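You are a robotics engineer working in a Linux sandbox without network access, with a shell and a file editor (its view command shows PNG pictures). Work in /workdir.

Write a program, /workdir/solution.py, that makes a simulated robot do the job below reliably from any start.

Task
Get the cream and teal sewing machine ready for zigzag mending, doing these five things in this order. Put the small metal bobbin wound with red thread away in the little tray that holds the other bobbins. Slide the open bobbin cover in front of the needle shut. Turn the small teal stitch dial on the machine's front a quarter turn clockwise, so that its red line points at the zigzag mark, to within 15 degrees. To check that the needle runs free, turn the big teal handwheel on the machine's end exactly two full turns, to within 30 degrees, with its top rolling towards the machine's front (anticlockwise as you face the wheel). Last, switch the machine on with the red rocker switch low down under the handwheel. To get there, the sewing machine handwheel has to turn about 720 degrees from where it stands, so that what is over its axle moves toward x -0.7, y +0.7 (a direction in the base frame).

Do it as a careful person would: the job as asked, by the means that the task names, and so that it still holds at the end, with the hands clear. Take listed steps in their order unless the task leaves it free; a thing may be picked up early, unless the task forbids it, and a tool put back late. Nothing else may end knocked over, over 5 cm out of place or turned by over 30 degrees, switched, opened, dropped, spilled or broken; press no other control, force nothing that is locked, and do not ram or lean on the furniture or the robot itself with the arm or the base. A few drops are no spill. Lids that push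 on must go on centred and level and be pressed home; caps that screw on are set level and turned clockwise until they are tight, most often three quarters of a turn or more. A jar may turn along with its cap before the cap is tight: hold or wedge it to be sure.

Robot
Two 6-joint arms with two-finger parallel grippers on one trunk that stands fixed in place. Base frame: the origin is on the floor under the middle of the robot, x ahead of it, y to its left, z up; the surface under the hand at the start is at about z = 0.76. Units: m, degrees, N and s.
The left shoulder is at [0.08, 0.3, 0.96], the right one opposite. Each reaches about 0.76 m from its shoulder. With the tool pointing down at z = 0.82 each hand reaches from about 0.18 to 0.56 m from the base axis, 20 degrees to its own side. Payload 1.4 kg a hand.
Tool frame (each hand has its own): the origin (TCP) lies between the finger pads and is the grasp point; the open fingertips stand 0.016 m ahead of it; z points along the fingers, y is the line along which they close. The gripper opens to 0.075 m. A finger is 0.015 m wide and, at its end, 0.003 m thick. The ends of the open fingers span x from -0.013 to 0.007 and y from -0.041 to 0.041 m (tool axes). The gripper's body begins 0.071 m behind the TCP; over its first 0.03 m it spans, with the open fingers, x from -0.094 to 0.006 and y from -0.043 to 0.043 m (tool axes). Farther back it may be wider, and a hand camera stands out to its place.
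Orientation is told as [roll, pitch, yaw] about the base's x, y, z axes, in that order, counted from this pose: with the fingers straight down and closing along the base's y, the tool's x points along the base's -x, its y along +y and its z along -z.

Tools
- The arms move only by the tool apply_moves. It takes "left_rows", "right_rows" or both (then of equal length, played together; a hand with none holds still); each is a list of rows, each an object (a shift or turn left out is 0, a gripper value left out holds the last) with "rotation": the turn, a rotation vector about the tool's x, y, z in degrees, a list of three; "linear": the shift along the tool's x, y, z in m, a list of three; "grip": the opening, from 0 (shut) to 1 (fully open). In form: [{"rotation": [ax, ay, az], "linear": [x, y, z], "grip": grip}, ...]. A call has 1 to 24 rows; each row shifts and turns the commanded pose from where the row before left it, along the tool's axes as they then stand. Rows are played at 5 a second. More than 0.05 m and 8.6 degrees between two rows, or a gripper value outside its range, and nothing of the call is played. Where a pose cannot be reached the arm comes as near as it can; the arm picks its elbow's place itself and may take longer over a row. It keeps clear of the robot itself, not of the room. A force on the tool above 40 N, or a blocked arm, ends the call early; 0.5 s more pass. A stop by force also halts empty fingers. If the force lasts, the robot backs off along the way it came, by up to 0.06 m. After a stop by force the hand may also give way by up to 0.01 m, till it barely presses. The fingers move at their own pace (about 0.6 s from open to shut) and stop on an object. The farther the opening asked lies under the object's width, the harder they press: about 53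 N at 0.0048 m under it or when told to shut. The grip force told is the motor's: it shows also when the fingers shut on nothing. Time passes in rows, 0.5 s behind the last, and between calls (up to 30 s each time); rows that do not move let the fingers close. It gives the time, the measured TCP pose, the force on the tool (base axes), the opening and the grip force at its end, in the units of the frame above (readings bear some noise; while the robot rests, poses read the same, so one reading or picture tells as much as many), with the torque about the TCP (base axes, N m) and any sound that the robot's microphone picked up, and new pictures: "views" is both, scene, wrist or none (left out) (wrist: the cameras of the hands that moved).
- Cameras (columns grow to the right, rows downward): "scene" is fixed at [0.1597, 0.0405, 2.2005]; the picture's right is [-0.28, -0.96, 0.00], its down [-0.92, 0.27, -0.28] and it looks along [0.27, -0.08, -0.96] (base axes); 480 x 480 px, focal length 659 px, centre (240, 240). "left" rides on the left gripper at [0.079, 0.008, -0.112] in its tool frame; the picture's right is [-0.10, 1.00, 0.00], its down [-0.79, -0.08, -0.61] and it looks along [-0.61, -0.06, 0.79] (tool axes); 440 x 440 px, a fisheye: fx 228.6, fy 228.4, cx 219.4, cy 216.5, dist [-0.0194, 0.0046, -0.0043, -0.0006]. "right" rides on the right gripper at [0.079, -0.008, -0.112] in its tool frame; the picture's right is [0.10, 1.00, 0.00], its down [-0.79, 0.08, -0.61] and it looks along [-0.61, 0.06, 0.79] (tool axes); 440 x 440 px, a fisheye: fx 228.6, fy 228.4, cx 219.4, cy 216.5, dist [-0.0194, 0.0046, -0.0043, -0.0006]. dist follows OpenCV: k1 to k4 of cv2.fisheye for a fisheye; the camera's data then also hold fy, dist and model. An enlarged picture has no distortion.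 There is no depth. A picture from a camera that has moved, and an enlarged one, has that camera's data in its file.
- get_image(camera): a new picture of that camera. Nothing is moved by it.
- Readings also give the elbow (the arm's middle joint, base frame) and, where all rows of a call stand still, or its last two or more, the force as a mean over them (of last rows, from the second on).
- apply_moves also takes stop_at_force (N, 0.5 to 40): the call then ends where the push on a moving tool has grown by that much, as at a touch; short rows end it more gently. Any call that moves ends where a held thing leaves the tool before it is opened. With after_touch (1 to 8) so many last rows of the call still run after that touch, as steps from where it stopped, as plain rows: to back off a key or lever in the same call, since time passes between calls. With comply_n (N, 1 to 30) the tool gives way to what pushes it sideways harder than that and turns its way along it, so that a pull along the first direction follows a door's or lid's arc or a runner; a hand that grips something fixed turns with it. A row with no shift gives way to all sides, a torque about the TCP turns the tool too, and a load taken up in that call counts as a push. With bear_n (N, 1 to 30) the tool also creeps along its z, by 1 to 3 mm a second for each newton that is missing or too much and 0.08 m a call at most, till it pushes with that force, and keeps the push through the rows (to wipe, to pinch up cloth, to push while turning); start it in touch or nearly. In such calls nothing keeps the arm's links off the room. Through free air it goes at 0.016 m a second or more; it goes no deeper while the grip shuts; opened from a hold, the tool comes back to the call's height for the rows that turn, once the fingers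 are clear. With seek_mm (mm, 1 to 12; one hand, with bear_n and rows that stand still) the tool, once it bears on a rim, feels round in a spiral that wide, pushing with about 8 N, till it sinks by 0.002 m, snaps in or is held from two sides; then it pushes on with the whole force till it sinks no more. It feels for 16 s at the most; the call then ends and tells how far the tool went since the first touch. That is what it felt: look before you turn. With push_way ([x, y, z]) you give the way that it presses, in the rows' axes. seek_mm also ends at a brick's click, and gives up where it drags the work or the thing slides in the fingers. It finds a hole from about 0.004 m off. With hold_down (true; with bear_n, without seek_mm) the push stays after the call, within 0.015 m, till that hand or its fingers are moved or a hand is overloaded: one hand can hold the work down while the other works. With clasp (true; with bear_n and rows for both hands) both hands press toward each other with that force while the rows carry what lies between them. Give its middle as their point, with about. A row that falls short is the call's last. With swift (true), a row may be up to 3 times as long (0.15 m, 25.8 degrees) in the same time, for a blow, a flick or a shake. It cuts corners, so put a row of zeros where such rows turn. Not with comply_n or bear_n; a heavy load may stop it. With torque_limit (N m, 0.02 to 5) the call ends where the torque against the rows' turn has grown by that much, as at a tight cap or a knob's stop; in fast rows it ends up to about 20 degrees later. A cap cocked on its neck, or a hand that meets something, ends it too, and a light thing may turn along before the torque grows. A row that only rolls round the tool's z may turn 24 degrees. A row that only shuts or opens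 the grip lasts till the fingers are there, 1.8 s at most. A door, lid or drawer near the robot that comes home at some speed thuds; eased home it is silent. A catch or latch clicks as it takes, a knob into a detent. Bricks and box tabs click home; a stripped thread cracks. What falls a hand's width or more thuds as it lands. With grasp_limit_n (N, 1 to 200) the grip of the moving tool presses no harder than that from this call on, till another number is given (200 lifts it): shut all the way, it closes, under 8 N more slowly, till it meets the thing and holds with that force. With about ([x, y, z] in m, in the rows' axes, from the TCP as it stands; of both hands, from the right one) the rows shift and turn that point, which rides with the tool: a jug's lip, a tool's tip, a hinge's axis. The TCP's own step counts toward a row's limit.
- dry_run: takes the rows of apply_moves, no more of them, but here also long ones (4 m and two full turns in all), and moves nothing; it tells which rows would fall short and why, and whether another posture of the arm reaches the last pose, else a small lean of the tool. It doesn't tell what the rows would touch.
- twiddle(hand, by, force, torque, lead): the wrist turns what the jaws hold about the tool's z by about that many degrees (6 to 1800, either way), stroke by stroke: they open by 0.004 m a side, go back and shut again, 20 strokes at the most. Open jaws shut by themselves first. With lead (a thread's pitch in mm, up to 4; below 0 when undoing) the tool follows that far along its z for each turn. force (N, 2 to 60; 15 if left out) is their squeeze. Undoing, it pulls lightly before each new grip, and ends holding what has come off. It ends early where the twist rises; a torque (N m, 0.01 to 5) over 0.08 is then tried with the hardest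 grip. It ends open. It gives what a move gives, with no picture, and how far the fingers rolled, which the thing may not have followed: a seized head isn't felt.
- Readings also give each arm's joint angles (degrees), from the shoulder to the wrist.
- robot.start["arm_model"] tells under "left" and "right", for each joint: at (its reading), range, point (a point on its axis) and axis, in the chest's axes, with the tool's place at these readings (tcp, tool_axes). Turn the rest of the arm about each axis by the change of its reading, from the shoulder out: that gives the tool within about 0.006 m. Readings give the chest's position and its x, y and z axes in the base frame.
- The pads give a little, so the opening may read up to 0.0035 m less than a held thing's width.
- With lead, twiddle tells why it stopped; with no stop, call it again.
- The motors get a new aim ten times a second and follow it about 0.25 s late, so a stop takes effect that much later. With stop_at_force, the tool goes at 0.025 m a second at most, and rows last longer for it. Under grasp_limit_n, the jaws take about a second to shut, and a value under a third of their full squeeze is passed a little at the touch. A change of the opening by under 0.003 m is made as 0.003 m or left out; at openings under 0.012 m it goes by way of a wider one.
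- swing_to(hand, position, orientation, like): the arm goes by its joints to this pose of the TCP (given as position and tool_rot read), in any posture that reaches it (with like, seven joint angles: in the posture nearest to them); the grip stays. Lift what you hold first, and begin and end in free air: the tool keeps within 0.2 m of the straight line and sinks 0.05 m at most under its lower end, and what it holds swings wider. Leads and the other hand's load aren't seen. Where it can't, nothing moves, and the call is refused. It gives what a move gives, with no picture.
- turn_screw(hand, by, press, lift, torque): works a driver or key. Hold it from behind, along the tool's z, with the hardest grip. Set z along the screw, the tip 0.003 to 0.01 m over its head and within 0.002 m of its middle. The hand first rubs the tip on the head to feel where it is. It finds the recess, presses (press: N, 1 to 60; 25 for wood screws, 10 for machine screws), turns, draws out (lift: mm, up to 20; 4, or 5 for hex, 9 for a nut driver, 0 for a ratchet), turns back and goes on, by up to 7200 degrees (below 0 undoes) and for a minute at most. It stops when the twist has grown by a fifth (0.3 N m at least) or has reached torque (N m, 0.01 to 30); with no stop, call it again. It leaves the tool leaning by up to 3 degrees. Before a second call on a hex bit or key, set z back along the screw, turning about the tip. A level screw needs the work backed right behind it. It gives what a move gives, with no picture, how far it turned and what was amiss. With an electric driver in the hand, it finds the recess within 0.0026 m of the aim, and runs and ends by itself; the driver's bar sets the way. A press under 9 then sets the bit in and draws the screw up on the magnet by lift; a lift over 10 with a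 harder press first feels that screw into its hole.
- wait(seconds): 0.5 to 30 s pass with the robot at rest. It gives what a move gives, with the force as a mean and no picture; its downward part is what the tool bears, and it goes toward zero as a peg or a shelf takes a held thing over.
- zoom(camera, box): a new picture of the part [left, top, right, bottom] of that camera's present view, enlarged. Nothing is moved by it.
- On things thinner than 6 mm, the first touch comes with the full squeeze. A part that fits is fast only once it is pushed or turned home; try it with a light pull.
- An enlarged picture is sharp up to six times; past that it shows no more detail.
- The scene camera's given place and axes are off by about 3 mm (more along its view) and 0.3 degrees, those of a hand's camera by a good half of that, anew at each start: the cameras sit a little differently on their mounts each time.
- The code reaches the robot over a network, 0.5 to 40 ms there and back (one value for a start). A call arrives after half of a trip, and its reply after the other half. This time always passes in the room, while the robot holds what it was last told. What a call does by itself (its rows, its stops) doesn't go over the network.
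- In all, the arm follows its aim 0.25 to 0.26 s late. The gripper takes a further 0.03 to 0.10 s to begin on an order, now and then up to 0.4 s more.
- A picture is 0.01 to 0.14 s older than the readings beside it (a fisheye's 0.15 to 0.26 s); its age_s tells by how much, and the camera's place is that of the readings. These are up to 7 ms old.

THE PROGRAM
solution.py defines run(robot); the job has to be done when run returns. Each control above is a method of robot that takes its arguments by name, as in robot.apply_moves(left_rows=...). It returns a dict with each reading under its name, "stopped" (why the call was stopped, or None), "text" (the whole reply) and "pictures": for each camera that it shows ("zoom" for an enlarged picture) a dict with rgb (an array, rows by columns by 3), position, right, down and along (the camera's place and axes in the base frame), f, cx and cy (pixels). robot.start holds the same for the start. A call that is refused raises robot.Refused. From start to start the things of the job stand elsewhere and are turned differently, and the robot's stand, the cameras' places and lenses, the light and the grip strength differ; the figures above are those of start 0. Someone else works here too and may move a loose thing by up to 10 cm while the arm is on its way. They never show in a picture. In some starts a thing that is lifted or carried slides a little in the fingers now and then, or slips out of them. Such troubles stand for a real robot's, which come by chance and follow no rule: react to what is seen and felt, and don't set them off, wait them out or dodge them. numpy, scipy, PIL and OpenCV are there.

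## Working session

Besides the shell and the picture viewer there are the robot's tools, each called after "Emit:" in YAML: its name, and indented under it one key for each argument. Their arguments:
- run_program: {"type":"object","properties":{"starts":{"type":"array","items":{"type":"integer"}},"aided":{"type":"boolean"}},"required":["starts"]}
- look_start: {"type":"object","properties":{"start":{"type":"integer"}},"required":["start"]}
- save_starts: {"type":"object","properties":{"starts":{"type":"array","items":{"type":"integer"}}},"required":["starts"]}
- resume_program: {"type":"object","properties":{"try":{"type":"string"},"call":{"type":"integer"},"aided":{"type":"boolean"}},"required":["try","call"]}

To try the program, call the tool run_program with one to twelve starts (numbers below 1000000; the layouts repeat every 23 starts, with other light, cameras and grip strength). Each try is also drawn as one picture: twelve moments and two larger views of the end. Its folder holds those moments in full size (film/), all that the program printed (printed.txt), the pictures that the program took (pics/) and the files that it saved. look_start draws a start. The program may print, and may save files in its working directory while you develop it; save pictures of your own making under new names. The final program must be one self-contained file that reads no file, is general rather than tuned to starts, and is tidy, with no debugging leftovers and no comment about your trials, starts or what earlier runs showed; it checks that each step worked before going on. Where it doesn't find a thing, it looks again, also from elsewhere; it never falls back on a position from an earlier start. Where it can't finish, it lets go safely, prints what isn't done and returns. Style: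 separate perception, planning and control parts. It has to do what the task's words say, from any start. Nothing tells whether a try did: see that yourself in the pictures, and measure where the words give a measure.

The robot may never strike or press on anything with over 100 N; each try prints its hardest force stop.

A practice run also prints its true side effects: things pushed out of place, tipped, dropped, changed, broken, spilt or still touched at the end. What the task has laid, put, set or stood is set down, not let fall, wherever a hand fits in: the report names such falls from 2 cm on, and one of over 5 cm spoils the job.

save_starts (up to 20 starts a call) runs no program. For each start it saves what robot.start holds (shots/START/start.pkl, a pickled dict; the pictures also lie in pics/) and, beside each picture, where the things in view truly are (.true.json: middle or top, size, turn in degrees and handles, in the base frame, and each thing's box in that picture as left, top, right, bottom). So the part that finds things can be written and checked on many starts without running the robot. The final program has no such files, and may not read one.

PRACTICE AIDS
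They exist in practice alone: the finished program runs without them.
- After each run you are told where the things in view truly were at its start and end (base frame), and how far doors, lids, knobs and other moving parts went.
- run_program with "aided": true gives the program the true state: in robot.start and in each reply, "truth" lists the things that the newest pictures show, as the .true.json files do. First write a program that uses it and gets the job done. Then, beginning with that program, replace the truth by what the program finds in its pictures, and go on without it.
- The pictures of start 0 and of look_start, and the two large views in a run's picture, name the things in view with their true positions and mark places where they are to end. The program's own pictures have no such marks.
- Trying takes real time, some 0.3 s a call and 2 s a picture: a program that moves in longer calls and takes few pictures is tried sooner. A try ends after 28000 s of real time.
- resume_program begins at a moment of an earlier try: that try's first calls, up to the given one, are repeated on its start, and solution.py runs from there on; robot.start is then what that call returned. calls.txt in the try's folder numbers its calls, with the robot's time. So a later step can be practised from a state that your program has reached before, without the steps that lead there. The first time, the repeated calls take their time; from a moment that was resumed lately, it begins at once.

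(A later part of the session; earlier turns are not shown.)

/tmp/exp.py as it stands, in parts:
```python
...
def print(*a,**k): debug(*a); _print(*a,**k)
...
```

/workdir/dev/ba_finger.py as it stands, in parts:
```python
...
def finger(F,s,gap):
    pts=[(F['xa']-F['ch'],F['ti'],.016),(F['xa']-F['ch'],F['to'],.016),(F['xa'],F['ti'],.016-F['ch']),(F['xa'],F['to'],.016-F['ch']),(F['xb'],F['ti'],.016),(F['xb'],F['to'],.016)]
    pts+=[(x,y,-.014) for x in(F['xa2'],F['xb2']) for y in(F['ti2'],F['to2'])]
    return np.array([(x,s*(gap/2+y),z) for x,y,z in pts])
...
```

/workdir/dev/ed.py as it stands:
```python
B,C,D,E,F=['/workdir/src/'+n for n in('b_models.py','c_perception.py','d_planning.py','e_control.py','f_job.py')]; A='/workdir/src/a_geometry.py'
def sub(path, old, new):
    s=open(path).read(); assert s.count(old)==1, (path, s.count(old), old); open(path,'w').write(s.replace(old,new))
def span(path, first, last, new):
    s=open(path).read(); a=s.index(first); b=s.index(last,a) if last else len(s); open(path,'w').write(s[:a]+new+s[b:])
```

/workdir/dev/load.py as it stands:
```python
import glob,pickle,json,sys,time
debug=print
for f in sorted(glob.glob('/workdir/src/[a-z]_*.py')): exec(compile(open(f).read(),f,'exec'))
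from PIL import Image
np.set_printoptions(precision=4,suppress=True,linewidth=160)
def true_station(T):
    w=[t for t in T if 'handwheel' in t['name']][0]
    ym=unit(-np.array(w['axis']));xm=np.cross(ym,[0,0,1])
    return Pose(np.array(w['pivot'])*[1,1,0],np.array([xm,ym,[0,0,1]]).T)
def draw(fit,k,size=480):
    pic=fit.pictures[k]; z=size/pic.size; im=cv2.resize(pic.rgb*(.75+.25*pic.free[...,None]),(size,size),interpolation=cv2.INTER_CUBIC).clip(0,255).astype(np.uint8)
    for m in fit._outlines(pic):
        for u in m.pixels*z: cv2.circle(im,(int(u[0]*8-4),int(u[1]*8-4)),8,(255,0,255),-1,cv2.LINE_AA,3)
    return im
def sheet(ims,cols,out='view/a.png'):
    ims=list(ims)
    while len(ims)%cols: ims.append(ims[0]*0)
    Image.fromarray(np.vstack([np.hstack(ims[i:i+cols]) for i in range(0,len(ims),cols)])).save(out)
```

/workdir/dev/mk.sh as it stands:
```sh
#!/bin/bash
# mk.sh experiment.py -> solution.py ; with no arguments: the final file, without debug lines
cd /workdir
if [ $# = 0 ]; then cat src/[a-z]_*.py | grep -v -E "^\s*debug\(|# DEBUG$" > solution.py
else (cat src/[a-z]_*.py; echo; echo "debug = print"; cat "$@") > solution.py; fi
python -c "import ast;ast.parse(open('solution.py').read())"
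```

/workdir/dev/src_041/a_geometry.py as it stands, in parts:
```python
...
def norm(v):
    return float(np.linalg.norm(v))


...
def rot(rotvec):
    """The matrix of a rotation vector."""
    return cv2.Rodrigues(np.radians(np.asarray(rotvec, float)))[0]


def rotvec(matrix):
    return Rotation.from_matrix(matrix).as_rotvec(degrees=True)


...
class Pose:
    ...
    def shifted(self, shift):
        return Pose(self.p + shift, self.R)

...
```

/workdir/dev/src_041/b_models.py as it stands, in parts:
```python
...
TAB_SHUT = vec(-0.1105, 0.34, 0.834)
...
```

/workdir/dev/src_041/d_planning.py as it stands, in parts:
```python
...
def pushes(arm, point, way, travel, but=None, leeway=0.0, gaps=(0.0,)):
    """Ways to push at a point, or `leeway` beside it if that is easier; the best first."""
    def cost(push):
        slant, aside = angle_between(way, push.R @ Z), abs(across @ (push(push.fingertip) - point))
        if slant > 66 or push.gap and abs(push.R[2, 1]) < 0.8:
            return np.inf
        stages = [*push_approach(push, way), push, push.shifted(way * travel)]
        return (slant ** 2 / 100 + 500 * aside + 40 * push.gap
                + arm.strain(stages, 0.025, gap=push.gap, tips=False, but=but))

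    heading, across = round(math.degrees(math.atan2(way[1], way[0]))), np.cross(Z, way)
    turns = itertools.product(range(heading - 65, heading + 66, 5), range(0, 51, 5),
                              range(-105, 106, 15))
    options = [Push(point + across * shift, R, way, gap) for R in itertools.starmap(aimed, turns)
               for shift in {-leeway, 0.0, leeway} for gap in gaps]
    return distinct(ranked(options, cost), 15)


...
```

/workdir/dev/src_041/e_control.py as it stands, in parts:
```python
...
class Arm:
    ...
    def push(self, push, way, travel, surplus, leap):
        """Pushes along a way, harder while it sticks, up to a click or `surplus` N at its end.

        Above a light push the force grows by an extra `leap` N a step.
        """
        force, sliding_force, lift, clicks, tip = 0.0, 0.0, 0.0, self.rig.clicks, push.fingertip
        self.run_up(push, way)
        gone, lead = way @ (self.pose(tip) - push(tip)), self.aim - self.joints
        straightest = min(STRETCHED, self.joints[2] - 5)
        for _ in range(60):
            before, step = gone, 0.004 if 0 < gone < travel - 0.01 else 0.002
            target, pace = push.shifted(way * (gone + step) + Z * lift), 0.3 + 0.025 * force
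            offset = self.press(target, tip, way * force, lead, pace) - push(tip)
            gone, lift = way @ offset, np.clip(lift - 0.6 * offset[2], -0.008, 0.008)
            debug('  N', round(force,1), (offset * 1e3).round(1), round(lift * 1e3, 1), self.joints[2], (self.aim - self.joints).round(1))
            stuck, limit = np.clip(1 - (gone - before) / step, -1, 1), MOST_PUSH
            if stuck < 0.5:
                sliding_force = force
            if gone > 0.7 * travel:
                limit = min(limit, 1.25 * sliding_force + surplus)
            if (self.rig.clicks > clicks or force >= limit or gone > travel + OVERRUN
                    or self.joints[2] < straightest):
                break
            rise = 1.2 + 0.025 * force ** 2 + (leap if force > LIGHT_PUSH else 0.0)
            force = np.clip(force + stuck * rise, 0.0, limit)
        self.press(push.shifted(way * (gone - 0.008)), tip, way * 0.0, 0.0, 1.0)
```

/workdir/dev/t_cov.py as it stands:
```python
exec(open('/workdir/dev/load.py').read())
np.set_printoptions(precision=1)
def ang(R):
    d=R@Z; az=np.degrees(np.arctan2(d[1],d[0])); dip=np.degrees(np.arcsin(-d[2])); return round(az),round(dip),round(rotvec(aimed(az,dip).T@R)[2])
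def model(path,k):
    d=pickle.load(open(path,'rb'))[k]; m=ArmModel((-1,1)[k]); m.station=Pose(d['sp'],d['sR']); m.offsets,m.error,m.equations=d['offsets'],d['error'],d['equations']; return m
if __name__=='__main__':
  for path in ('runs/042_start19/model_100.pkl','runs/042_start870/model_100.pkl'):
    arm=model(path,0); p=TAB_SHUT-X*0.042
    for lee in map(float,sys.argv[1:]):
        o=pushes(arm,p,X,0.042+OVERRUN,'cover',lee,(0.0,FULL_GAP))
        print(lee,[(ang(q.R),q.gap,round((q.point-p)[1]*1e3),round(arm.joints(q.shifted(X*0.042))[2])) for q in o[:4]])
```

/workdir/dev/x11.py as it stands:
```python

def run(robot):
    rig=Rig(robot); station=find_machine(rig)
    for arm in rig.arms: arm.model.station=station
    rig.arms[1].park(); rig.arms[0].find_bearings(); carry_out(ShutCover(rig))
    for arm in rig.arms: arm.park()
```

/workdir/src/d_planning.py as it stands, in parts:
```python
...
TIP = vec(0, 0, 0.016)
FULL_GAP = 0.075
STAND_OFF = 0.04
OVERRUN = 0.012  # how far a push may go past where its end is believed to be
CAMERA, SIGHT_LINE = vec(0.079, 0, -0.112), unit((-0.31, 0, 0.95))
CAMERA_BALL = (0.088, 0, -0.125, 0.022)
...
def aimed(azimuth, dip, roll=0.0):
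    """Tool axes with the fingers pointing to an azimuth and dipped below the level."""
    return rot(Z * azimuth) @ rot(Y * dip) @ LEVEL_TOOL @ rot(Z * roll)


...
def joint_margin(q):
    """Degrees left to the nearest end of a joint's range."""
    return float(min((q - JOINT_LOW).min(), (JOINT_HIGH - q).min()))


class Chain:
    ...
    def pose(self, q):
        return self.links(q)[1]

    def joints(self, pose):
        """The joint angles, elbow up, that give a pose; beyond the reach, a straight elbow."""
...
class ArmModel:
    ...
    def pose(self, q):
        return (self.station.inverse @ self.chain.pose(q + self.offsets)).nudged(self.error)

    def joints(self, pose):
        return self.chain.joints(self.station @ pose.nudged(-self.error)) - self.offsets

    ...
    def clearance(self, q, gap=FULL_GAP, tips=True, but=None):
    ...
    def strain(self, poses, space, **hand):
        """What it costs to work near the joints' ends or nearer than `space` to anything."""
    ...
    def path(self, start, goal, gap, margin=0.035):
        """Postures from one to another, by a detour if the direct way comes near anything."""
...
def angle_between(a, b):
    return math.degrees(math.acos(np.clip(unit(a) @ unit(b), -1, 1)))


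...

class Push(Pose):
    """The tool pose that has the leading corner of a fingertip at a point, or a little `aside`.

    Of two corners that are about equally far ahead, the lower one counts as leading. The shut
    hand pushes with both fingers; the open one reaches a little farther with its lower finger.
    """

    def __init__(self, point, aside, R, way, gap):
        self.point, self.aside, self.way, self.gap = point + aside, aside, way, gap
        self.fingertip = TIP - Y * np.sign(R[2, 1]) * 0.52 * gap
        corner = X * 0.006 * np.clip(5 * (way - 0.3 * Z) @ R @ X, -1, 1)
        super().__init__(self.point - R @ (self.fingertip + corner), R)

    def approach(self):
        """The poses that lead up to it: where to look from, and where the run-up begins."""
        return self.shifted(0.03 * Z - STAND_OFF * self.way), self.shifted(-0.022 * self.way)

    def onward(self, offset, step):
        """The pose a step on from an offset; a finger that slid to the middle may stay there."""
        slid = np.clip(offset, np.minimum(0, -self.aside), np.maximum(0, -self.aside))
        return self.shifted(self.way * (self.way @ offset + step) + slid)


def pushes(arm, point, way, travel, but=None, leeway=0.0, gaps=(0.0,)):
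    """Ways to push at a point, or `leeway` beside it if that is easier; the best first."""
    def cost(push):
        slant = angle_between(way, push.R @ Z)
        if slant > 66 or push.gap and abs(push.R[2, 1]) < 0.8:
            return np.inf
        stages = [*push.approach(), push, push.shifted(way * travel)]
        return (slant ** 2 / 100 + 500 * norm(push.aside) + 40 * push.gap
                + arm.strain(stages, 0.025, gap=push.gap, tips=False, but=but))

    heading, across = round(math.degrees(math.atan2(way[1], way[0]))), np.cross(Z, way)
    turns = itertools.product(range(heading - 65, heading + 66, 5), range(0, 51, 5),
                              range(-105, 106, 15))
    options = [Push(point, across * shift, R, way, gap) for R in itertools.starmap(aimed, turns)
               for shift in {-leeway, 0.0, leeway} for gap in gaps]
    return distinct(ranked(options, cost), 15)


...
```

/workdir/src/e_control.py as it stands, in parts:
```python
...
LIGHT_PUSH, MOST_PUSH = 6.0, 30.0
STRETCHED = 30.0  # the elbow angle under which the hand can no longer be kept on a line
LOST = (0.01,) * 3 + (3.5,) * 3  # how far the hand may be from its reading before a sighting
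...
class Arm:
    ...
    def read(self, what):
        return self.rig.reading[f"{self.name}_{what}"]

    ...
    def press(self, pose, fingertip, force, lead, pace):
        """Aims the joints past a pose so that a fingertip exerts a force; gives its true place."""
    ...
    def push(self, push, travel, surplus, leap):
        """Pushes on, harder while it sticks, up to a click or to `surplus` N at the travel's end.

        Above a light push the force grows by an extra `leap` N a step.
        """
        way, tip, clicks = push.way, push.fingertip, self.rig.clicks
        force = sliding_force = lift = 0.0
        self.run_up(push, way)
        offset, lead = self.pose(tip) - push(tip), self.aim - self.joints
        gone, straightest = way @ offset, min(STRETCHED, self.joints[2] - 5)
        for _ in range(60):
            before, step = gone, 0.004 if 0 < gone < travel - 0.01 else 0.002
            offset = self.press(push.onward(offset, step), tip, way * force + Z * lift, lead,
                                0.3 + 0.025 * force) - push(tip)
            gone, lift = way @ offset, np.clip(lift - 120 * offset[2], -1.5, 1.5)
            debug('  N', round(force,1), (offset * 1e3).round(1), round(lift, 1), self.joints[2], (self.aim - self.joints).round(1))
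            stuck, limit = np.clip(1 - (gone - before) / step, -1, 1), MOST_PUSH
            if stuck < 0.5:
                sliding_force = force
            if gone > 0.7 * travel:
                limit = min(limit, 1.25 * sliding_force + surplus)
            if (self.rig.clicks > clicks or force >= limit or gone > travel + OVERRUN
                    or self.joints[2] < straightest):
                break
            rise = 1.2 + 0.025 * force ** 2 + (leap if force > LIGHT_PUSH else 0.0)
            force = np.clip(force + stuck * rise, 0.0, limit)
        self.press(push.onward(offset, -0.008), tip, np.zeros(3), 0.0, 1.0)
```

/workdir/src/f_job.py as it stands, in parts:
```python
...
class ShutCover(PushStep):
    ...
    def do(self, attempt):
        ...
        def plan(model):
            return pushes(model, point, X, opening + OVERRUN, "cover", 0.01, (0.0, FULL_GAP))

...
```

```bash
cd /workdir && for d in runs/043_*; do echo == $d; grep -E "  N | poke| cover|STOP" $d/log.txt | cut -c1-88 | awk '$2!="N" || (++n<=6 || n%3==0)' | head -32; done
```

```text
== runs/043_start19
  13  cover 41.3 (89, np.float64(0.9270833333333334))
  13  poke 0.075 [-96.  21. -41.] [-41.3 -10.    0. ] [  8.  76.  63. -40. 102. 106.]
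  20  poke 0.075 [-96.  21. -41.] [-41.3 -10.    0. ] [  8.  76.  63. -41. 104. 106.]
  38   N 0.0 [-2.4  0.2  0.8] -0.1 63.7 [ 0.2  1.1 -1.3  0.6  0.6 -0.1]
  40   N 0.0 [-1.6  0.7  1. ] -0.2 63.2 [ 0.3  1.2 -1.5  0.8  0.5 -0.1]
  42   N 0.7 [-1.4  1.4 -0.8] -0.1 62.7 [ 0.4  1.2 -1.5  0.8 -0.3 -0. ]
  44   N 1.9 [-0.9  1.7 -4.5] 0.4 62.1 [ 0.7  0.7 -1.4  0.3 -1.   0.2]
  46   N 2.8 [-0.4  3.8 -1.7] 0.6 61.5 [ 1.   0.3 -1.4 -0.3 -1.6  0.6]
  48   N 3.8 [1.5 5.8 3.6] 0.2 60.5 [ 1.2  0.3 -1.5 -0.4 -2.3  0.6]
  54   N 1.0 [44.  -7.9 11.4] -1.5 43.5 [-0.2  2.1 -1.   3.5  0.7 -0.3]
  67  cover 13.5 (90, np.float64(0.9375))
  67 Trying to slide the bobbin cover shut: the cover isn't quite shut.
  71  cover 13.5 (89, np.float64(0.9270833333333334))
  71  poke 0.075 [-96.  21. -41.] [-13.5 -10.    0. ] [  9.  82.  49. -33. 104. 107.]
  78  poke 0.075 [-96.  21. -41.] [-13.5 -10.    0. ] [  9.  82.  49. -33. 105. 106.]
  98   N 0.5 [-0.3  3.1 -1.7] 0.3 47.3 [ 0.3  0.8 -1.   0.2 -0.5  0.1]
 104   N 4.1 [ 0.   3.5 -0.3] 0.6 47.0 [ 1.2  0.4 -2.  -0.4 -2.3  0.5]
 119  cover 9.2 (90, np.float64(0.9375))
 119 Trying to slide the bobbin cover shut: the cover isn't quite shut.
 123  cover 9.2 (90, np.float64(0.9375))
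 123  poke 0.075 [-86.  31. -31.] [ -9.2 -10.    0. ] [ 10.  85.  46. -37. 105.  90.]
 130  poke 0.075 [-86.  31. -31.] [ -9.2 -10.    0. ] [ 11.  85.  46. -37. 107.  90.]
 148   N 0.0 [-1.1 -1.3 -1.1] 0.1 46.2 [ 0.1  1.6 -2.1  1.2  0.1 -0.1]
 154   N 1.5 [1.1 9.3 1.6] 0.3 39.6 [ 0.4  0.6 -1.  -0.2 -2.1  0.4]
 160   N 4.2 [ 4.1 12.6  0.9] 0.0 34.9 [ 1.3  0.5 -0.8 -0.4 -3.   0.7]
 166   N 4.8 [11.8  7.5 -1. ] 0.1 29.9 [ 1.2  0.6 -1.2 -0.2 -2.8  0.8]
 176  cover 1.6 (88, np.float64(0.9166666666666666))
 176 Trying to slide the bobbin cover shut: the cover isn't quite shut.
 180  cover 1.5 (89, np.float64(0.9270833333333334))
 180 done slide the bobbin cover shut 292.2
== runs/043_start65
  13  cover 41.2 (88, np.float64(0.9166666666666666))
  13  poke 0.075 [-96.  21. -41.] [-41.2 -10.    0. ] [  8.  75.  65. -41. 103. 107.]
  20  poke 0.075 [-96.  21. -41.] [-41.2 -10.    0. ] [  8.  75.  64. -41. 104. 106.]
  38   N 0.0 [-1.9  0.9  0.6] -0.1 64.4 [ 0.2  0.5  0.1 -0.   0.4  0.1]
  40   N 0.0 [0.8 0.1 0.5] -0.1 63.4 [ 0.2  0.5 -0.1  0.3  0.4  0.1]
  42   N 0.0 [ 2.2  1.7 -2.8] 0.2 62.1 [ 0.4  0.6 -0.5  0.5  0.1  0.3]
  44   N 0.8 [ 2.5  5.3 -3. ] 0.5 60.8 [ 0.6  0.4 -0.5 -0.6 -0.8  0.5]
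  46   N 1.9 [4.9 8.5 2.7] 0.2 59.3 [ 0.8  0.4 -0.6 -0.9 -1.8  0.6]
  48   N 2.4 [ 8.9 10.4  4.6] -0.3 56.9 [ 0.8  0.3 -0.3 -0.1 -1.7  0.6]
  54   N 2.8 [21.6 10.8  3.2] -0.1 50.3 [ 1.   0.1  0.2 -1.  -1.3  0.6]
  60   N 2.9 [33.  10.3  2.6] -0.2 43.2 [ 1.   0.1  0.4 -0.9 -1.4  0.6]
  66   N 3.0 [38.2 10.  -0.8] 0.3 39.1 [ 1.   0.1 -0.4 -0.9 -1.5  0.6]
  72   N 1.7 [46.  11.2 -2.1] 0.1 30.7 [ 0.7 -0.3  1.1 -0.7 -0.9  0.4]
  84  cover 4.4 (92, np.float64(0.9583333333333334))
  84 Trying to slide the bobbin cover shut: the cover isn't quite shut.
  88  cover 4.3 (92, np.float64(0.9583333333333334))
  88  poke 0.075 [-96.  21. -41.] [ -4.3 -10.    0. ] [ 10.  84.  46. -31. 105. 107.]
  95  poke 0.075 [-96.  21. -41.] [ -4.3 -10.    0. ] [ 10.  84.  45. -31. 106. 107.]
 115   N 0.0 [0.3 0.4 1.5] -0.2 44.4 [ 0.2  0.7 -0.5  0.5  0.4  0.1]
 121   N 0.7 [ 4.7  3.2 -4.3] 0.7 38.9 [ 0.4 -0.2  0.2 -0.4 -0.7  0.2]
 127   N 0.7 [19.8 -1.2  8.7] -1.2 28.9 [ 0.2 -0.1  1.   1.5  0.1 -0.2]
 137  cover 1.5 (92, np.float64(0.9583333333333334))
 137 Trying to slide the bobbin cover shut: the cover isn't quite shut.
 141  cover 1.6 (86, np.float64(0.945054945054945))
 141  poke 0.075 [-86.  31. -31.] [ -1.6 -10.    0. ] [ 11.  86.  43. -35. 106.  91.]
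 148  poke 0.075 [-85.  35. -35.] [ -1.6 -10.    0. ] [  9.  86.  43. -36. 101.  90.]
 170   N 0.1 [ 4.  -0.6  1.6] -0.2 38.7 [ 0.2  0.2  0.4  0.3  0.3 -0. ]
 176   N 1.2 [ 7.1  2.6 -3.1] 1.3 32.8 [ 0.6 -1.4  0.9 -1.  -0.6  0.2]
 190  cover 0.1 (88, np.float64(0.9166666666666666))
 190 done slide the bobbin cover shut 297.0
== runs/043_start870
  13  cover 41.2 (90, np.float64(0.9375))
  13  poke 0.075 [-96.  21. -41.] [-41.2 -10.    0. ] [  8.  75.  64. -41. 103. 106.]
  20  poke 0.075 [-96.  21. -41.] [-41.2 -10.    0. ] [  8.  76.  64. -41. 104. 106.]
  38   N 0.0 [-0.5  0.3 -0.5] 0.1 63.7 [ 0.2  0.6 -0.5  1.1  0.4  0.1]
  40   N 0.0 [-0.2  2.6 -2.1] 0.3 62.7 [ 0.3  0.6 -0.4  0.3 -0.1  0.1]
  42   N 1.0 [ 0.2  6.3 -0.3] 0.3 61.6 [ 0.6  0.5 -0.4 -0.2 -0.9  0.3]
  44   N 2.0 [ 1.1 10.9 -0.4] 0.4 59.8 [ 0.8  0.7 -1.  -0.6 -2.3  0.4]
  46   N 3.0 [ 3.3 14.1  3. ] 0.0 57.8 [ 1.   0.6 -0.8 -0.8 -2.7  0.5]
  48   N 3.6 [ 4.5 13.9  0.6] -0.1 57.2 [ 1.4  0.8 -1.2 -0.3 -2.8  0.6]
  54   N 4.5 [17.7 10.   2.3] -0.3 52.1 [ 1.4  0.7 -0.9 -0.6 -2.3  0.7]
  60   N 2.8 [ 49.9 -14.6   3.2] 0.3 42.4 [ 0.1  0.3 -0.5 -1.1  0.6  0.4]
  73  cover 19.7 (91, np.float64(0.9479166666666666))
  73 Trying to slide the bobbin cover shut: the cover isn't quite shut.
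  77  cover 19.9 (87, np.float64(0.9456521739130435))
  77  poke 0.075 [-96.  21. -41.] [-19.9 -10.    0. ] [  9.  80.  53. -35. 104. 107.]
  85  poke 0.075 [-96.  21. -41.] [-19.9 -10.    0. ] [  9.  80.  54. -35. 105. 107.]
 106   N 0.0 [-0.1  1.  -0.1] 0.1 52.9 [ 0.2  0.7 -0.1 -0.3 -0.1  0.1]
 112   N 2.0 [ 2.7 14.   1.7] 0.3 46.4 [ 0.9  0.2 -0.1 -1.1 -2.4  0.4]
 118   N 4.2 [11.5 10.3 -0.1] 0.1 41.9 [ 1.3  0.1 -0.3 -0.8 -2.4  0.6]
 124   N 2.9 [21.1  6.7 -8.2] 1.5 34.6 [ 0.7 -0.8  0.7 -2.6 -1.3  0.5]
 130   N 2.0 [27.2  5.8 -9.9] 1.5 27.4 [ 0.6 -2.1  1.8 -3.8 -1.2  0.7]
 140  cover 6.7 (88, np.float64(0.9166666666666666))
 140 Trying to slide the bobbin cover shut: the cover isn't quite shut.
 144  cover 6.7 (90, np.float64(0.9375))
 144  poke 0.075 [-86.  31. -31.] [ -6.7 -10.    0. ] [ 11.  85.  45. -37. 106.  90.]
 152  poke 0.075 [-85.  35. -35.] [ -6.7 -10.    0. ] [  9.  85.  45. -37. 100.  90.]
 174   N 0.0 [ 3.   1.4 -0.9] 0.3 41.1 [ 0.3  0.8 -0.2 -0.1  0.7 -0.1]
 180   N 0.2 [ 8.7  4.1 -2.3] 1.0 34.2 [ 0.4 -0.   0.5 -1.2  0.6 -0. ]
 194  cover 1.9 (88, np.float64(0.9166666666666666))
 194 Trying to slide the bobbin cover shut: the cover isn't quite shut.
 198  cover 2.1 (86, np.float64(0.8958333333333334))
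 198  poke 0.075 [-86.  31. -31.] [ -2.1 -10.    0. ] [ 11.  86.  42. -35. 106.  90.]
```

```bash
cd /workdir && cat > dev/t_cs.py <<'EOF'
import re,glob,sys,os
exec(open('/workdir/dev/load.py').read())
def ang(R):
    d=R@Z; az=np.degrees(np.arctan2(d[1],d[0])); dip=np.degrees(np.arcsin(-d[2])); return round(az),round(dip),round(rotvec(aimed(az,dip).T@R)[2])
num=lambda s:[float(x) for x in re.findall(r'-?\d+\.?\d*',s)]
for d in sys.argv[1:]:
    if not os.path.exists(d+'/log.txt'): continue
    N=[];fam=None;op=None
    for l in open(d+'/log.txt'):
        w=l.split()
        if 'done slide' in l: break
        if len(w)<3: continue
        if w[1]=='poke': v=num(l.split('poke')[1]); fam=(v[0],ang(rot(v[1:4])),v[5],v[6]) if len(v)==13 else l[:50]
        if w[1]=='N': N.append(num(l.split(' N ')[1]))
        if w[1]=='cover' and w[2]!='None':
            if N:
                a=np.array([n[:4] for n in N]); mv=np.r_[False,np.diff(a[:,1])>1]
                print(d[5:],fam,'%.1f->%s'%(op,w[2]),'F',np.round(np.median(a[mv,0]),1) if mv.any() else '-','max',a[:,0].max(),'y',a[:,2].min(),a[:,2].max(),'z',a[:,3].min(),a[:,3].max(),'end',a[-1,1],'n',len(a))
            N=[];op=float(w[2])
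EOF
python dev/t_cs.py runs/029_* runs/03[0-3]_* runs/042_* runs/043_*
```

```text
029_start2322 None 40.5->-1.5 F 3.7 max 6.6 y 0.2 0.8 z -0.7 -0.0 end 42.3 n 20
029_start31 None 41.0->-1.6 F 3.6 max 6.6 y -1.2 -0.6 z 1.8 2.2 end 41.9 n 20
029_start685 None 40.5->-1.5 F 6.6 max 11.0 y -0.1 0.9 z 0.4 1.8 end 40.4 n 21
029_start870 None 41.3->4.6 F 1.0 max 3.6 y -0.4 1.0 z -0.2 1.1 end 43.6 n 19
029_start870 None 4.8->3.5 F 0.3 max 1.7 y -6.5 1.2 z -11.1 0.2 end 14.6 n 8
029_start870 None 3.9->3.1 F 0.0 max 0.7 y -6.3 -0.6 z -17.4 -0.4 end 10.6 n 6
029_start870 None 3.1->3.1 F 0.0 max 1.4 y -8.2 -0.1 z -24.3 0.9 end 11.9 n 9
029_start870 None 3.4->0.4 F 0.1 max 0.6 y -2.4 0.4 z -0.2 1.9 end 12.8 n 7
031_start19   12  poke 0.075 [76. 70. 87.] [-43.6 -11.    1.6] 42.6->1.5 F 3.6 max 6.2 y -20.8 0.5 z -2.6 1.5 end 66.3 n 22
031_start51   17  poke 0.0 [58. 91. 61.] [-42.3 -11.   -1. ]
 41.5->-0.3 F 3.5 max 8.6 y -2.7 0.2 z 0.4 1.9 end 49.1 n 23
031_start57   12  poke 0.0 [71. 85. 71.] [-42. -11.   0.]
 41.1->-0.5 F 0.6 max 4.1 y -1.1 0.4 z 0.5 1.4 end 43.3 n 19
031_start870   13  poke 0.075 [76. 70. 87.] [-42.4 -11.    1.6] 41.4->0.6 F 0.1 max 1.5 y -7.6 2.5 z -30.0 0.6 end 59.1 n 21
032_start19   12  poke 0.075 [62. 80. 80.] [-43.1 -11.    0. ] 41.5->0.0 F 4.9 max 6.2 y -2.9 0.0 z -1.2 0.4 end 52.9 n 22
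032_start26   13  poke 0.0 [68. 88. 74.] [-42.6   0.    0. ]
 41.0->-0.5 F 2.6 max 7.5 y -3.5 0.5 z -1.5 0.4 end 43.5 n 21
032_start42   12  poke 0.075 [74. 74. 91.] [-43.6 -11.    1.6] 42.1->0.0 F 2.7 max 3.8 y -2.3 0.3 z -0.7 0.6 end 51.0 n 21
032_start870   13  poke 0.075 [62. 80. 80.] [-42.9 -11.    0. ] 41.4->4.4 F 1.0 max 5.3 y -1.2 0.2 z 1.6 3.1 end 42.0 n 19
032_start870   59  poke 0.075 [62. 80. 80.] [ -5.9 -11.    0. ] 4.4->0.0 F 1.0 max 8.0 y -1.4 -0.1 z -1.2 0.4 end 14.6 n 14
042_start19 (0.075, (50, 5, -105), -11.0, -1.5) 41.2->30.4 F 1.7 max 4.9 y -21.2 2.7 z -3.9 18.0 end 58.9 n 10
042_start19 (0.075, (50, 5, -105), -11.0, -1.5) 30.4->28.1 F 2.0 max 4.4 y -19.5 1.6 z -2.4 14.1 end 46.9 n 8
042_start19 (0.075, (45, 0, -90), -11.0, 0.0) 28.0->24.4 F 3.5 max 5.5 y -24.2 2.8 z -1.6 12.3 end 42.4 n 8
042_start19 (0.075, (45, 0, -90), -11.0, 0.0) 24.4->22.1 F 0.4 max 3.5 y -16.6 3.6 z -11.7 1.5 end 37.2 n 10
042_start19 (0.075, (20, 5, 105), -11.0, 1.5) 22.0->-0.2 F 0.4 max 12.4 y -0.3 2.0 z -2.7 0.4 end 27.2 n 20
042_start23 (0.0, (-6, 5, 75), 0.0, 1.1) 41.7->-0.5 F 7.6 max 14.2 y -1.1 -0.2 z -3.7 -1.6 end 41.7 n 22
042_start45 (0.0, (0, 15, 90), 0.0, 0.0) 40.4->-1.7 F 2.8 max 8.3 y -0.6 -0.0 z -1.4 0.8 end 42.2 n 22
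042_start870 (0.075, (45, 0, -90), -11.0, 0.0) 41.3->1.2 F 1.7 max 3.3 y -12.6 1.0 z -0.9 6.2 end 56.8 n 20
043_start19 (0.075, (50, 5, -105), -10.0, 0.0) 41.3->13.5 F 2.3 max 3.9 y -10.2 5.8 z -4.5 15.0 end 53.5 n 10
043_start19 (0.075, (50, 5, -105), -10.0, 0.0) 13.5->9.2 F 4.2 max 5.2 y -19.4 3.5 z -1.7 14.2 end 35.3 n 7
043_start19 (0.075, (50, 0, -90), -10.0, 0.0) 9.2->1.6 F 4.4 max 4.8 y -1.3 12.6 z -2.6 1.6 end 11.8 n 10
043_start65 (0.075, (50, 5, -105), -10.0, 0.0) 41.2->4.4 F 2.4 max 3.0 y 0.1 11.9 z -3.6 4.6 end 47.4 n 19
043_start65 (0.075, (50, 5, -105), -10.0, 0.0) 4.3->1.5 F 1.2 max 2.0 y -1.2 5.4 z -4.3 8.7 end 19.8 n 8
043_start65 (0.075, (45, 0, -90), -10.0, 0.0) 1.6->0.1 F 1.0 max 2.7 y -2.7 4.8 z -5.0 2.7 end 9.9 n 8
043_start870 (0.075, (50, 5, -105), -10.0, 0.0) 41.2->19.7 F 4.1 max 4.7 y -14.6 14.1 z -5.4 3.2 end 58.7 n 13
043_start870 (0.075, (50, 5, -105), -10.0, 0.0) 19.9->6.7 F 2.5 max 4.2 y -0.5 15.2 z -9.9 2.9 end 27.2 n 14
043_start870 (0.075, (45, 0, -90), -10.0, 0.0) 6.7->1.9 F 0.2 max 0.5 y -0.5 6.1 z -3.0 -0.6 end 12.6 n 8
043_start870 (0.075, (45, 0, -90), -10.0, 0.0) 2.1->0.4 F 0.0 max 0.3 y 0.2 5.8 z -2.1 0.6 end 9.4 n 6
```

```bash
cd /workdir && python - <<'EOF'
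import sys; sys.argv=['x']; __name__='t'
exec(open('/workdir/dev/t_cov.py').read())
for path in ('runs/042_start19/model_100.pkl',):
    arm=model(path,0)
    for gap in (0.075,0):
      for fam in ((15,0,90),(20,0,90),(25,0,90),(30,0,90),(20,5,105),(25,5,105),(30,5,105),(25,0,75),(30,0,60),(20,0,-90),(30,0,-90),(35,0,-75),(50,5,-105)):
        if not gap and fam[0]!=20: continue
        P=Push(TAB_SHUT,-Y*0.011,aimed(*fam),X,gap)
        print(gap,fam,[(round(arm.joints(P.shifted(X*o))[2]),round(joint_margin(arm.joints(P.shifted(X*o)))),round(1e3*arm.clearance(arm.joints(P.shifted(X*o)),gap,False,'cover'))) for o in (0,0.006,0.012)])
EOF
```

```text
0.075 (15, 0, 90) [(34, 18, 37), (26, 10, 31), (15, -1, 27)]
0.075 (20, 0, 90) [(36, 20, 33), (29, 13, 27), (15, -1, 22)]
0.075 (25, 0, 90) [(35, 19, 29), (28, 12, 23), (15, -1, 19)]
0.075 (30, 0, 90) [(33, 17, 25), (23, 7, 19), (15, -1, 16)]
0.075 (20, 5, 105) [(36, 12, 29), (30, 12, 29), (15, -1, 24)]
0.075 (25, 5, 105) [(35, 12, 29), (27, 11, 26), (15, -1, 21)]
0.075 (30, 5, 105) [(30, 13, 27), (15, -1, 22), (15, -1, 20)]
0.075 (25, 0, 75) [(35, 19, 29), (27, 11, 23), (15, -1, 18)]
0.075 (30, 0, 60) [(34, 18, 22), (26, 10, 20), (15, -1, 16)]
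0.075 (20, 0, -90) [(15, -1, 45), (15, -1, 46), (15, -1, 47)]
0.075 (30, 0, -90) [(15, -1, 43), (15, -1, 44), (15, -1, 44)]
0.075 (35, 0, -75) [(33, 17, 44), (25, 9, 42), (15, -1, 38)]
0.075 (50, 5, -105) [(40, 12, 26), (34, 11, 26), (26, 10, 26)]
0 (20, 0, 90) [(20, 4, 10), (15, -1, 11), (15, -1, 12)]
0 (20, 5, 105) [(27, 11, 1), (15, -1, 2), (15, -1, 3)]
0 (20, 0, -90) [(15, -1, 16), (15, -1, 17), (15, -1, 18)]
```

```bash
cd /workdir && python - <<'EOF'
exec(open('dev/ed.py').read())
span(D,"class Push(Pose):","    heading, across =",'''class Push(Pose):
    """The tool pose that has the leading corner of a fingertip at a point.

    Of two corners that are about equally far ahead, the lower one counts as leading. The shut
    hand pushes with both fingers; the open one reaches a little farther with its lower finger.
    """

    def __init__(self, point, R, way, gap):
        self.point, self.way, self.gap = point, way, gap
        self.fingertip = TIP - Y * np.sign(R[2, 1]) * 0.52 * gap
        corner = X * 0.006 * np.clip(5 * (way - 0.3 * Z) @ R @ X, -1, 1)
        super().__init__(point - R @ (self.fingertip + corner), R)

    def approach(self):
        """The poses that lead up to it: where to look from, and where the run-up begins."""
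        return self.shifted(0.03 * Z - STAND_OFF * self.way), self.shifted(-0.022 * self.way)


def pushes(arm, point, way, travel, but=None, leeway=0.0, gaps=(0.0,), slips_at=90):
    """Ways to push at a point, or `leeway` beside it if that is easier; the best first.

    Fingers that slant by more than `slips_at` bear with their smooth sides, a last resort.
    """
    def cost(push):
        slant = angle_between(way, push.R @ Z)
        if slant > 66 or push.gap and abs(push.R[2, 1]) < 0.8:
            return np.inf
        stages = [*push.approach(), push, push.shifted(way * travel)]
        return (slant ** 2 / 100 + 150 * (slant > slips_at) + 500 * norm(push.point - point)
                + 40 * push.gap + arm.strain(stages, 0.025, gap=push.gap, tips=False, but=but))

''')
sub(D,"Push(point, across * shift, R, way, gap)","Push(point + across * shift, R, way, gap)")
span(E,"        offset, lead = self.pose(tip) - push(tip)","            gone, lift =",'''        gone, lead = way @ (self.pose(tip) - push(tip)), self.aim - self.joints
        straightest = min(STRETCHED, self.joints[2] - 5)
        for _ in range(60):
            before, step = gone, 0.004 if 0 < gone < travel - 0.01 else 0.002
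            target, pace = push.shifted(way * (gone + step)), 0.3 + 0.025 * force
            offset = self.press(target, tip, way * force + Z * lift, lead, pace) - push(tip)
''')
sub(E,"push.onward(offset, -0.008)","push.shifted(way * (gone - 0.008))")
sub(F,"""pushes(model, point, X, opening + OVERRUN, "cover", 0.01, (0.0, FULL_GAP))""","""pushes(model, point, X, opening + 0.004, "cover", 0.009, (0.0, FULL_GAP), 32)""")
sub(D,"OVERRUN = 0.012  # how far a push may go past where its end is believed to be\n","")
sub(E,"STRETCHED = 30.0","OVERRUN = 0.012  # how far a push may go past where its end is believed to be\nSTRETCHED = 30.0")
sub('dev/t_cov.py',"0.042+OVERRUN,'cover',lee,(0.0,FULL_GAP))","0.046,'cover',lee,(0.0,FULL_GAP),32)")
EOF
python dev/t_cov.py 0.009; dev/mk.sh dev/x11.py dev/x_rec.py
```

```text
0.009 [((20, 5, 105), 0.075, -9, 35), ((20, 0, 90), 0.075, -9, 34), ((25, 0, 75), 0.075, -9, 34), ((30, 0, 60), 0.075, -9, 33)]
0.009 [((20, 5, 105), 0.075, -9, 37), ((20, 0, 90), 0.075, -9, 36), ((25, 0, 75), 0.075, -9, 35), ((30, 0, 60), 0.075, -9, 35)]
```

Emit:
run_program:
  starts: [19,870,65]
  aided: true

```text
start 19: the program ran to its end; ended at 130 s after 89 calls; force stops 0; side effects: none; picture: runs/044_start19/film.png
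truly, at the start (base frame, m): bobbin middle [0.699, 0.214, 0.766], turned -37.0 degrees; bobbin tray top [0.735, 0.283, 0.763], turned 135.0 degrees; sewing machine bobbin cover middle [0.801, 0.175, 0.837], slid to 0.042 (shut 0.0, open 0.042); sewing machine stitch dial middle [0.634, -0.059, 0.96], turned to 0.0 degrees (shut 0.0, open 180.0); sewing machine handwheel middle [0.642, -0.164, 1.0], turned to -0.0 degrees (shut 0.0, open 360.0); sewing machine power switch middle [0.633, -0.145, 0.805], turned to -7.0 degrees (shut -7.0, open 7.0); pin cushion middle [0.42, -0.219, 0.78]; folded top middle [0.578, -0.34, 0.836], turned -129.0 degrees; folded shirt middle [0.573, -0.343, 0.813], turned -128.0 degrees; folded jeans middle [0.573, -0.338, 0.78], turned -130.0 degrees; thread spool middle [0.348, -0.093, 0.786], turned 135.0 degrees; thread spool middle [0.397, -0.072, 0.786], turned 135.0 degrees; thread spool middle [0.419, -0.023, 0.786], turned 135.0 degrees; bobbin middle [0.685, 0.305, 0.77], turned 45.0 degrees; sewing desk right top drawer middle [0.484, -0.102, 0.623], slid to 0.0 (shut 0.0, open 0.343); bobbin middle [0.713, 0.333, 0.77], turned 45.0 degrees
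truly, at the end (base frame, m): bobbin middle [0.699, 0.214, 0.766], turned -37.0 degrees; bobbin tray top [0.735, 0.283, 0.763], turned 135.0 degrees; sewing machine bobbin cover middle [0.831, 0.145, 0.837], slid to -0.0 (shut 0.0, open 0.042); sewing machine stitch dial middle [0.634, -0.059, 0.96], turned to 0.0 degrees (shut 0.0, open 180.0); sewing machine handwheel middle [0.642, -0.164, 1.0], turned to 0.0 degrees (shut 0.0, open 360.0); sewing machine power switch middle [0.633, -0.145, 0.805], turned to -7.0 degrees (shut -7.0, open 7.0); pin cushion middle [0.42, -0.219, 0.78]; folded top middle [0.578, -0.34, 0.836], turned -129.0 degrees; folded shirt middle [0.573, -0.343, 0.813], turned -128.0 degrees; folded jeans middle [0.573, -0.338, 0.78], turned -130.0 degrees; thread spool middle [0.348, -0.093, 0.786], turned 135.0 degrees; thread spool middle [0.397, -0.072, 0.786], turned 135.0 degrees
truly, parts that move: sewing machine bobbin cover slides from 0 (shut) to 42 (open) mm: 42 at the start, -0 to 42 on the way, -0 at the end; sewing machine stitch dial turns from 0 (shut) to 180 (open) degrees: 0 at the start, 0 to 0 on the way, 0 at the end; sewing machine handwheel turns from 0 (shut) to 360 (open) degrees: -0 at the start, -0 to -0 on the way, 0 at the end; sewing machine power switch turns from -7 (shut) to 7 (open) degrees: -7 at the start, -7 to -7 on the way, -7 at the end; sewing desk right top drawer slides from 0 (shut) to 343 (open) mm: 0 at the start, 0 to 0 on the way, 0 at the end; sewing machine speed slider slides from 0 (shut) to 50 (open) mm: 0 at the start, 0 to 0 on the way, 0 at the end; sewing machine start button slides from 0 (shut) to 2 (open) mm: -0 at the start, -0 to -0 on the way, -0 at the end; sewing machine needle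 bar slides from 0 (shut) to 11 (open) mm: 0 at the start, 0 to 0 on the way, 0 at the end

start 870: the program ran to its end; ended at 182 s after 128 calls; force stops 0; side effects: none; picture: runs/044_start870/film.png
truly, at the start (base frame, m): bobbin middle [0.699, 0.214, 0.766], turned -37.0 degrees; bobbin tray top [0.735, 0.283, 0.763], turned 135.0 degrees; sewing machine bobbin cover middle [0.801, 0.175, 0.837], slid to 0.042 (shut 0.0, open 0.042); sewing machine stitch dial middle [0.634, -0.059, 0.96], turned to 0.0 degrees (shut 0.0, open 180.0); sewing machine handwheel middle [0.642, -0.164, 1.0], turned to -0.0 degrees (shut 0.0, open 360.0); sewing machine power switch middle [0.633, -0.145, 0.805], turned to -7.0 degrees (shut -7.0, open 7.0); pin cushion middle [0.42, -0.219, 0.78]; folded top middle [0.578, -0.34, 0.836], turned -129.0 degrees; folded shirt middle [0.573, -0.343, 0.813], turned -128.0 degrees; folded jeans middle [0.573, -0.338, 0.78], turned -130.0 degrees; thread spool middle [0.348, -0.093, 0.786], turned 135.0 degrees; thread spool middle [0.397, -0.072, 0.786], turned 135.0 degrees; thread spool middle [0.419, -0.023, 0.786], turned 135.0 degrees; bobbin middle [0.685, 0.305, 0.77], turned 45.0 degrees; sewing desk right top drawer middle [0.484, -0.102, 0.623], slid to 0.0 (shut 0.0, open 0.343); bobbin middle [0.713, 0.333, 0.77], turned 45.0 degrees
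truly, at the end (base frame, m): bobbin middle [0.699, 0.214, 0.766], turned -37.0 degrees; bobbin tray top [0.735, 0.283, 0.763], turned 135.0 degrees; sewing machine bobbin cover middle [0.83, 0.146, 0.837], slid to 0.001 (shut 0.0, open 0.042); sewing machine stitch dial middle [0.634, -0.059, 0.96], turned to 0.0 degrees (shut 0.0, open 180.0); sewing machine handwheel middle [0.642, -0.164, 1.0], turned to -0.0 degrees (shut 0.0, open 360.0); sewing machine power switch middle [0.633, -0.145, 0.805], turned to -7.0 degrees (shut -7.0, open 7.0); pin cushion middle [0.42, -0.219, 0.78]; folded top middle [0.578, -0.34, 0.836], turned -129.0 degrees; folded shirt middle [0.573, -0.343, 0.813], turned -128.0 degrees; folded jeans middle [0.573, -0.338, 0.78], turned -130.0 degrees; thread spool middle [0.348, -0.093, 0.786], turned 135.0 degrees; thread spool middle [0.397, -0.072, 0.786], turned 135.0 degrees
truly, parts that move: sewing machine bobbin cover slides from 0 (shut) to 42 (open) mm: 42 at the start, 1 to 42 on the way, 1 at the end; sewing machine stitch dial turns from 0 (shut) to 180 (open) degrees: 0 at the start, 0 to 0 on the way, 0 at the end; sewing machine handwheel turns from 0 (shut) to 360 (open) degrees: -0 at the start, -0 to -0 on the way, -0 at the end; sewing machine power switch turns from -7 (shut) to 7 (open) degrees: -7 at the start, -7 to -7 on the way, -7 at the end; sewing desk right top drawer slides from 0 (shut) to 343 (open) mm: 0 at the start, 0 to 0 on the way, 0 at the end; sewing machine speed slider slides from 0 (shut) to 50 (open) mm: 0 at the start, 0 to 0 on the way, 0 at the end; sewing machine start button slides from 0 (shut) to 2 (open) mm: -0 at the start, -0 to -0 on the way, -0 at the end; sewing machine presser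 foot slides from 0 (shut) to 12 (open) mm: 12 at the start, 11.9 to 12 on the way, 11.9 at the end
Trying to slide the bobbin cover shut: the cover isn't quite shut.

start 65: the program ran to its end; ended at 126 s after 85 calls; force stops 0; side effects: none; picture: runs/044_start65/film.png
truly, at the start (base frame, m): bobbin middle [0.699, 0.214, 0.766], turned -37.0 degrees; bobbin tray top [0.735, 0.283, 0.763], turned 135.0 degrees; sewing machine bobbin cover middle [0.801, 0.175, 0.837], slid to 0.042 (shut 0.0, open 0.042); sewing machine stitch dial middle [0.634, -0.059, 0.96], turned to 0.0 degrees (shut 0.0, open 180.0); sewing machine handwheel middle [0.642, -0.164, 1.0], turned to -0.0 degrees (shut 0.0, open 360.0); pin cushion middle [0.42, -0.219, 0.78]; folded top middle [0.578, -0.34, 0.836], turned -129.0 degrees; folded shirt middle [0.573, -0.343, 0.813], turned -128.0 degrees; folded jeans middle [0.573, -0.338, 0.78], turned -130.0 degrees; thread spool middle [0.348, -0.093, 0.786], turned 135.0 degrees; thread spool middle [0.397, -0.072, 0.786], turned 135.0 degrees; thread spool middle [0.419, -0.023, 0.786], turned 135.0 degrees; bobbin middle [0.685, 0.305, 0.77], turned 45.0 degrees; sewing desk right top drawer middle [0.484, -0.102, 0.623], slid to 0.0 (shut 0.0, open 0.343); bobbin middle [0.713, 0.333, 0.77], turned 45.0 degrees; sewing machine plug middle [0.756, -0.36, 0.89], turned -135.0 degrees
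truly, at the end (base frame, m): bobbin middle [0.699, 0.214, 0.766], turned -37.0 degrees; bobbin tray top [0.735, 0.283, 0.763], turned 135.0 degrees; sewing machine bobbin cover middle [0.831, 0.145, 0.837], slid to 0.0 (shut 0.0, open 0.042); sewing machine stitch dial middle [0.634, -0.059, 0.96], turned to 0.0 degrees (shut 0.0, open 180.0); sewing machine handwheel middle [0.642, -0.164, 1.0], turned to -0.0 degrees (shut 0.0, open 360.0); sewing machine power switch middle [0.633, -0.145, 0.805], turned to -7.0 degrees (shut -7.0, open 7.0); pin cushion middle [0.42, -0.219, 0.78]; folded top middle [0.578, -0.34, 0.836], turned -129.0 degrees; folded shirt middle [0.573, -0.343, 0.813], turned -128.0 degrees; folded jeans middle [0.573, -0.338, 0.78], turned -130.0 degrees; thread spool middle [0.348, -0.093, 0.786], turned 135.0 degrees; thread spool middle [0.397, -0.072, 0.786], turned 135.0 degrees
truly, parts that move: sewing machine bobbin cover slides from 0 (shut) to 42 (open) mm: 42 at the start, 0 to 42 on the way, 0 at the end; sewing machine stitch dial turns from 0 (shut) to 180 (open) degrees: 0 at the start, 0 to 0 on the way, 0 at the end; sewing machine handwheel turns from 0 (shut) to 360 (open) degrees: -0 at the start, -0 to -0 on the way, -0 at the end; sewing desk right top drawer slides from 0 (shut) to 343 (open) mm: 0 at the start, 0 to 0 on the way, 0 at the end; sewing machine speed slider slides from 0 (shut) to 50 (open) mm: 0 at the start, 0 to 0 on the way, 0 at the end; sewing machine start button slides from 0 (shut) to 2 (open) mm: -0 at the start, -0 to -0 on the way, -0 at the end; sewing machine presser foot slides from 0 (shut) to 12 (open) mm: 12 at the start, 11.9 to 12 on the way, 11.9 at the end; sewing machine foot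 lever turns from 0 (shut) to 60 (open) degrees: 60 at the start, 59.7 to 60 on the way, 59.7 at the end
```

```bash
cd /workdir && python dev/t_cs.py runs/044_*
```

```text
044_start19 (0.075, (20, 5, 105), -9.0, 0.0) 41.3->-0.0 F 5.6 max 8.4 y -2.3 3.9 z -2.0 1.5 end 49.6 n 23
044_start65 (0.075, (20, 5, 105), -9.0, 0.0) 41.2->-0.1 F 2.6 max 4.7 y -6.9 1.5 z -15.3 3.7 end 52.8 n 21
044_start870 (0.075, (20, 5, 105), -9.0, 0.0) 41.2->1.7 F 3.1 max 7.1 y 0.7 3.3 z -2.0 0.6 end 48.0 n 21
044_start870 (0.075, (20, 5, 105), -9.0, 0.0) 1.9->1.0 F 0.1 max 0.3 y -1.0 2.2 z -2.9 -0.6 end 6.8 n 5
```

```bash
cd /workdir && grep -E "  N | poke| cover " runs/044_start870/log.txt | cut -c1-88 | tail -20; echo; grep -E "  N " runs/044_start65/log.txt | cut -c1-88 | tail -6;  echo; grep -E "  N " runs/044_start19/log.txt | cut -c1-88 | tail -6
```

```text
  62   N 4.0 [34.9  2.8 -1.7] 1.3 41.1 [ 1.6 -0.4 -0.3 -2.8 -1.9 -0.1]
  64   N 4.9 [35.7  3.2 -2. ] 1.5 40.4 [ 1.8 -0.6 -0.4 -3.3 -2.6 -0.1]
  66   N 6.0 [36.7  3.  -2. ] 1.5 39.6 [ 2.  -0.9 -0.4 -3.8 -3.4 -0.3]
  68   N 7.1 [39.3  1.1 -0.1] 1.5 38.9 [ 2.3 -0.8 -0.6 -3.9 -3.8 -0.1]
  70   N 6.3 [41.2  1.3  0.1] 1.5 37.2 [ 2.1 -0.5 -1.  -3.5 -3.2 -0.2]
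  72   N 6.5 [43.5  1.7  0.3] 1.5 34.7 [ 2.2 -1.  -0.1 -4.1 -3.2 -0.1]
  74   N 6.2 [46.   2.5  0. ] 1.5 31.7 [ 2.1 -1.4  0.7 -4.1 -3.1 -0.1]
  76   N 5.6 [48.   3.3  0.2] 1.4 28.5 [ 1.9 -1.5  1.2 -4.2 -3.  -0. ]
  84  cover 1.7 (89, np.float64(0.9270833333333334))
  84 Trying to slide the bobbin cover shut: the cover isn't quite shut.
  88  cover 1.9 (86, np.float64(0.8958333333333334))
  88  poke 0.075 [75. 82. 91.] [-1.9 -9.   0. ] [  11.   86.   39.  -27.   76. -106.]
  93  poke 0.075 [75. 82. 91.] [-1.9 -9.   0. ] [  11.   86.   40.  -27.   76. -106.]
 111   N 0.0 [-0.8  0.1 -0.6] 0.1 39.1 [0.3 0.7 0.2 0.  0.4 0.1]
 113   N 0.2 [ 1.8 -1.  -1.3] 0.2 37.2 [ 0.2  0.3  0.6 -0.3  0.2  0.1]
 115   N 0.0 [ 3.8  0.1 -1.8] 0.5 34.5 [ 0.3  0.2  0.8 -0.8  0.4  0.1]
 117   N 0.0 [ 5.4  0.9 -2.5] 0.8 31.8 [ 0.4 -0.2  1.4 -1.6  0.3  0. ]
 119   N 0.3 [ 6.8  2.2 -2.9] 1.1 28.7 [ 0.4 -1.   2.5 -2.6 -0.1 -0.2]
 127  cover 1.0 (87, np.float64(0.90625))
 127 done slide the bobbin cover shut 176.5

  66   N 3.4 [41.  -0.2  2.6] 0.5 40.3 [ 0.9  0.  -0.6 -1.2 -1.8  0.2]
  68   N 2.3 [43.1 -0.4  3.2] 0.1 38.7 [ 0.5  1.  -1.6 -0.4 -1.7  0.1]
  70   N 2.3 [45.7  0.   3.1] -0.2 36.3 [ 0.5  0.8 -0.8 -0.  -1.6  0.2]
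  72   N 1.9 [47.9  0.5  3.7] -0.7 33.8 [ 0.4  1.1 -0.6  0.7 -1.5  0.3]
  74   N 1.7 [50.2  1.5  3.7] -1.1 30.7 [ 0.5  0.8  0.2  1.1 -1.3  0.3]
  76   N 1.6 [ 52.8  -6.9 -15.3] 0.7 29.3 [ 0.   0.9 -1.1  0.7 -0.8  0.2]

  70   N 5.0 [42.3  0.9  1.2] -0.8 35.8 [ 1.6  0.7 -0.7  0.2 -2.3  0.6]
  72   N 4.9 [44.3  1.6  0.9] -0.9 33.4 [ 1.6  0.6 -0.2  0.1 -2.1  0.6]
  74   N 4.9 [44.8  1.7  1. ] -1.1 32.9 [ 1.7  1.3 -1.7  1.1 -2.1  0.6]
  76   N 6.3 [44.6  1.4  1.1] -1.2 33.5 [ 2.   1.8 -2.9  1.5 -3.2  0.7]
  78   N 8.4 [46.9 -2.3  0.7] -1.3 33.6 [ 2.4  1.6 -2.9  1.2 -4.1  0.6]
  80   N 7.9 [49.6 -0.7  0.2] -1.3 28.9 [ 2.3  0.8 -0.9  0.3 -4.   0.6]
```

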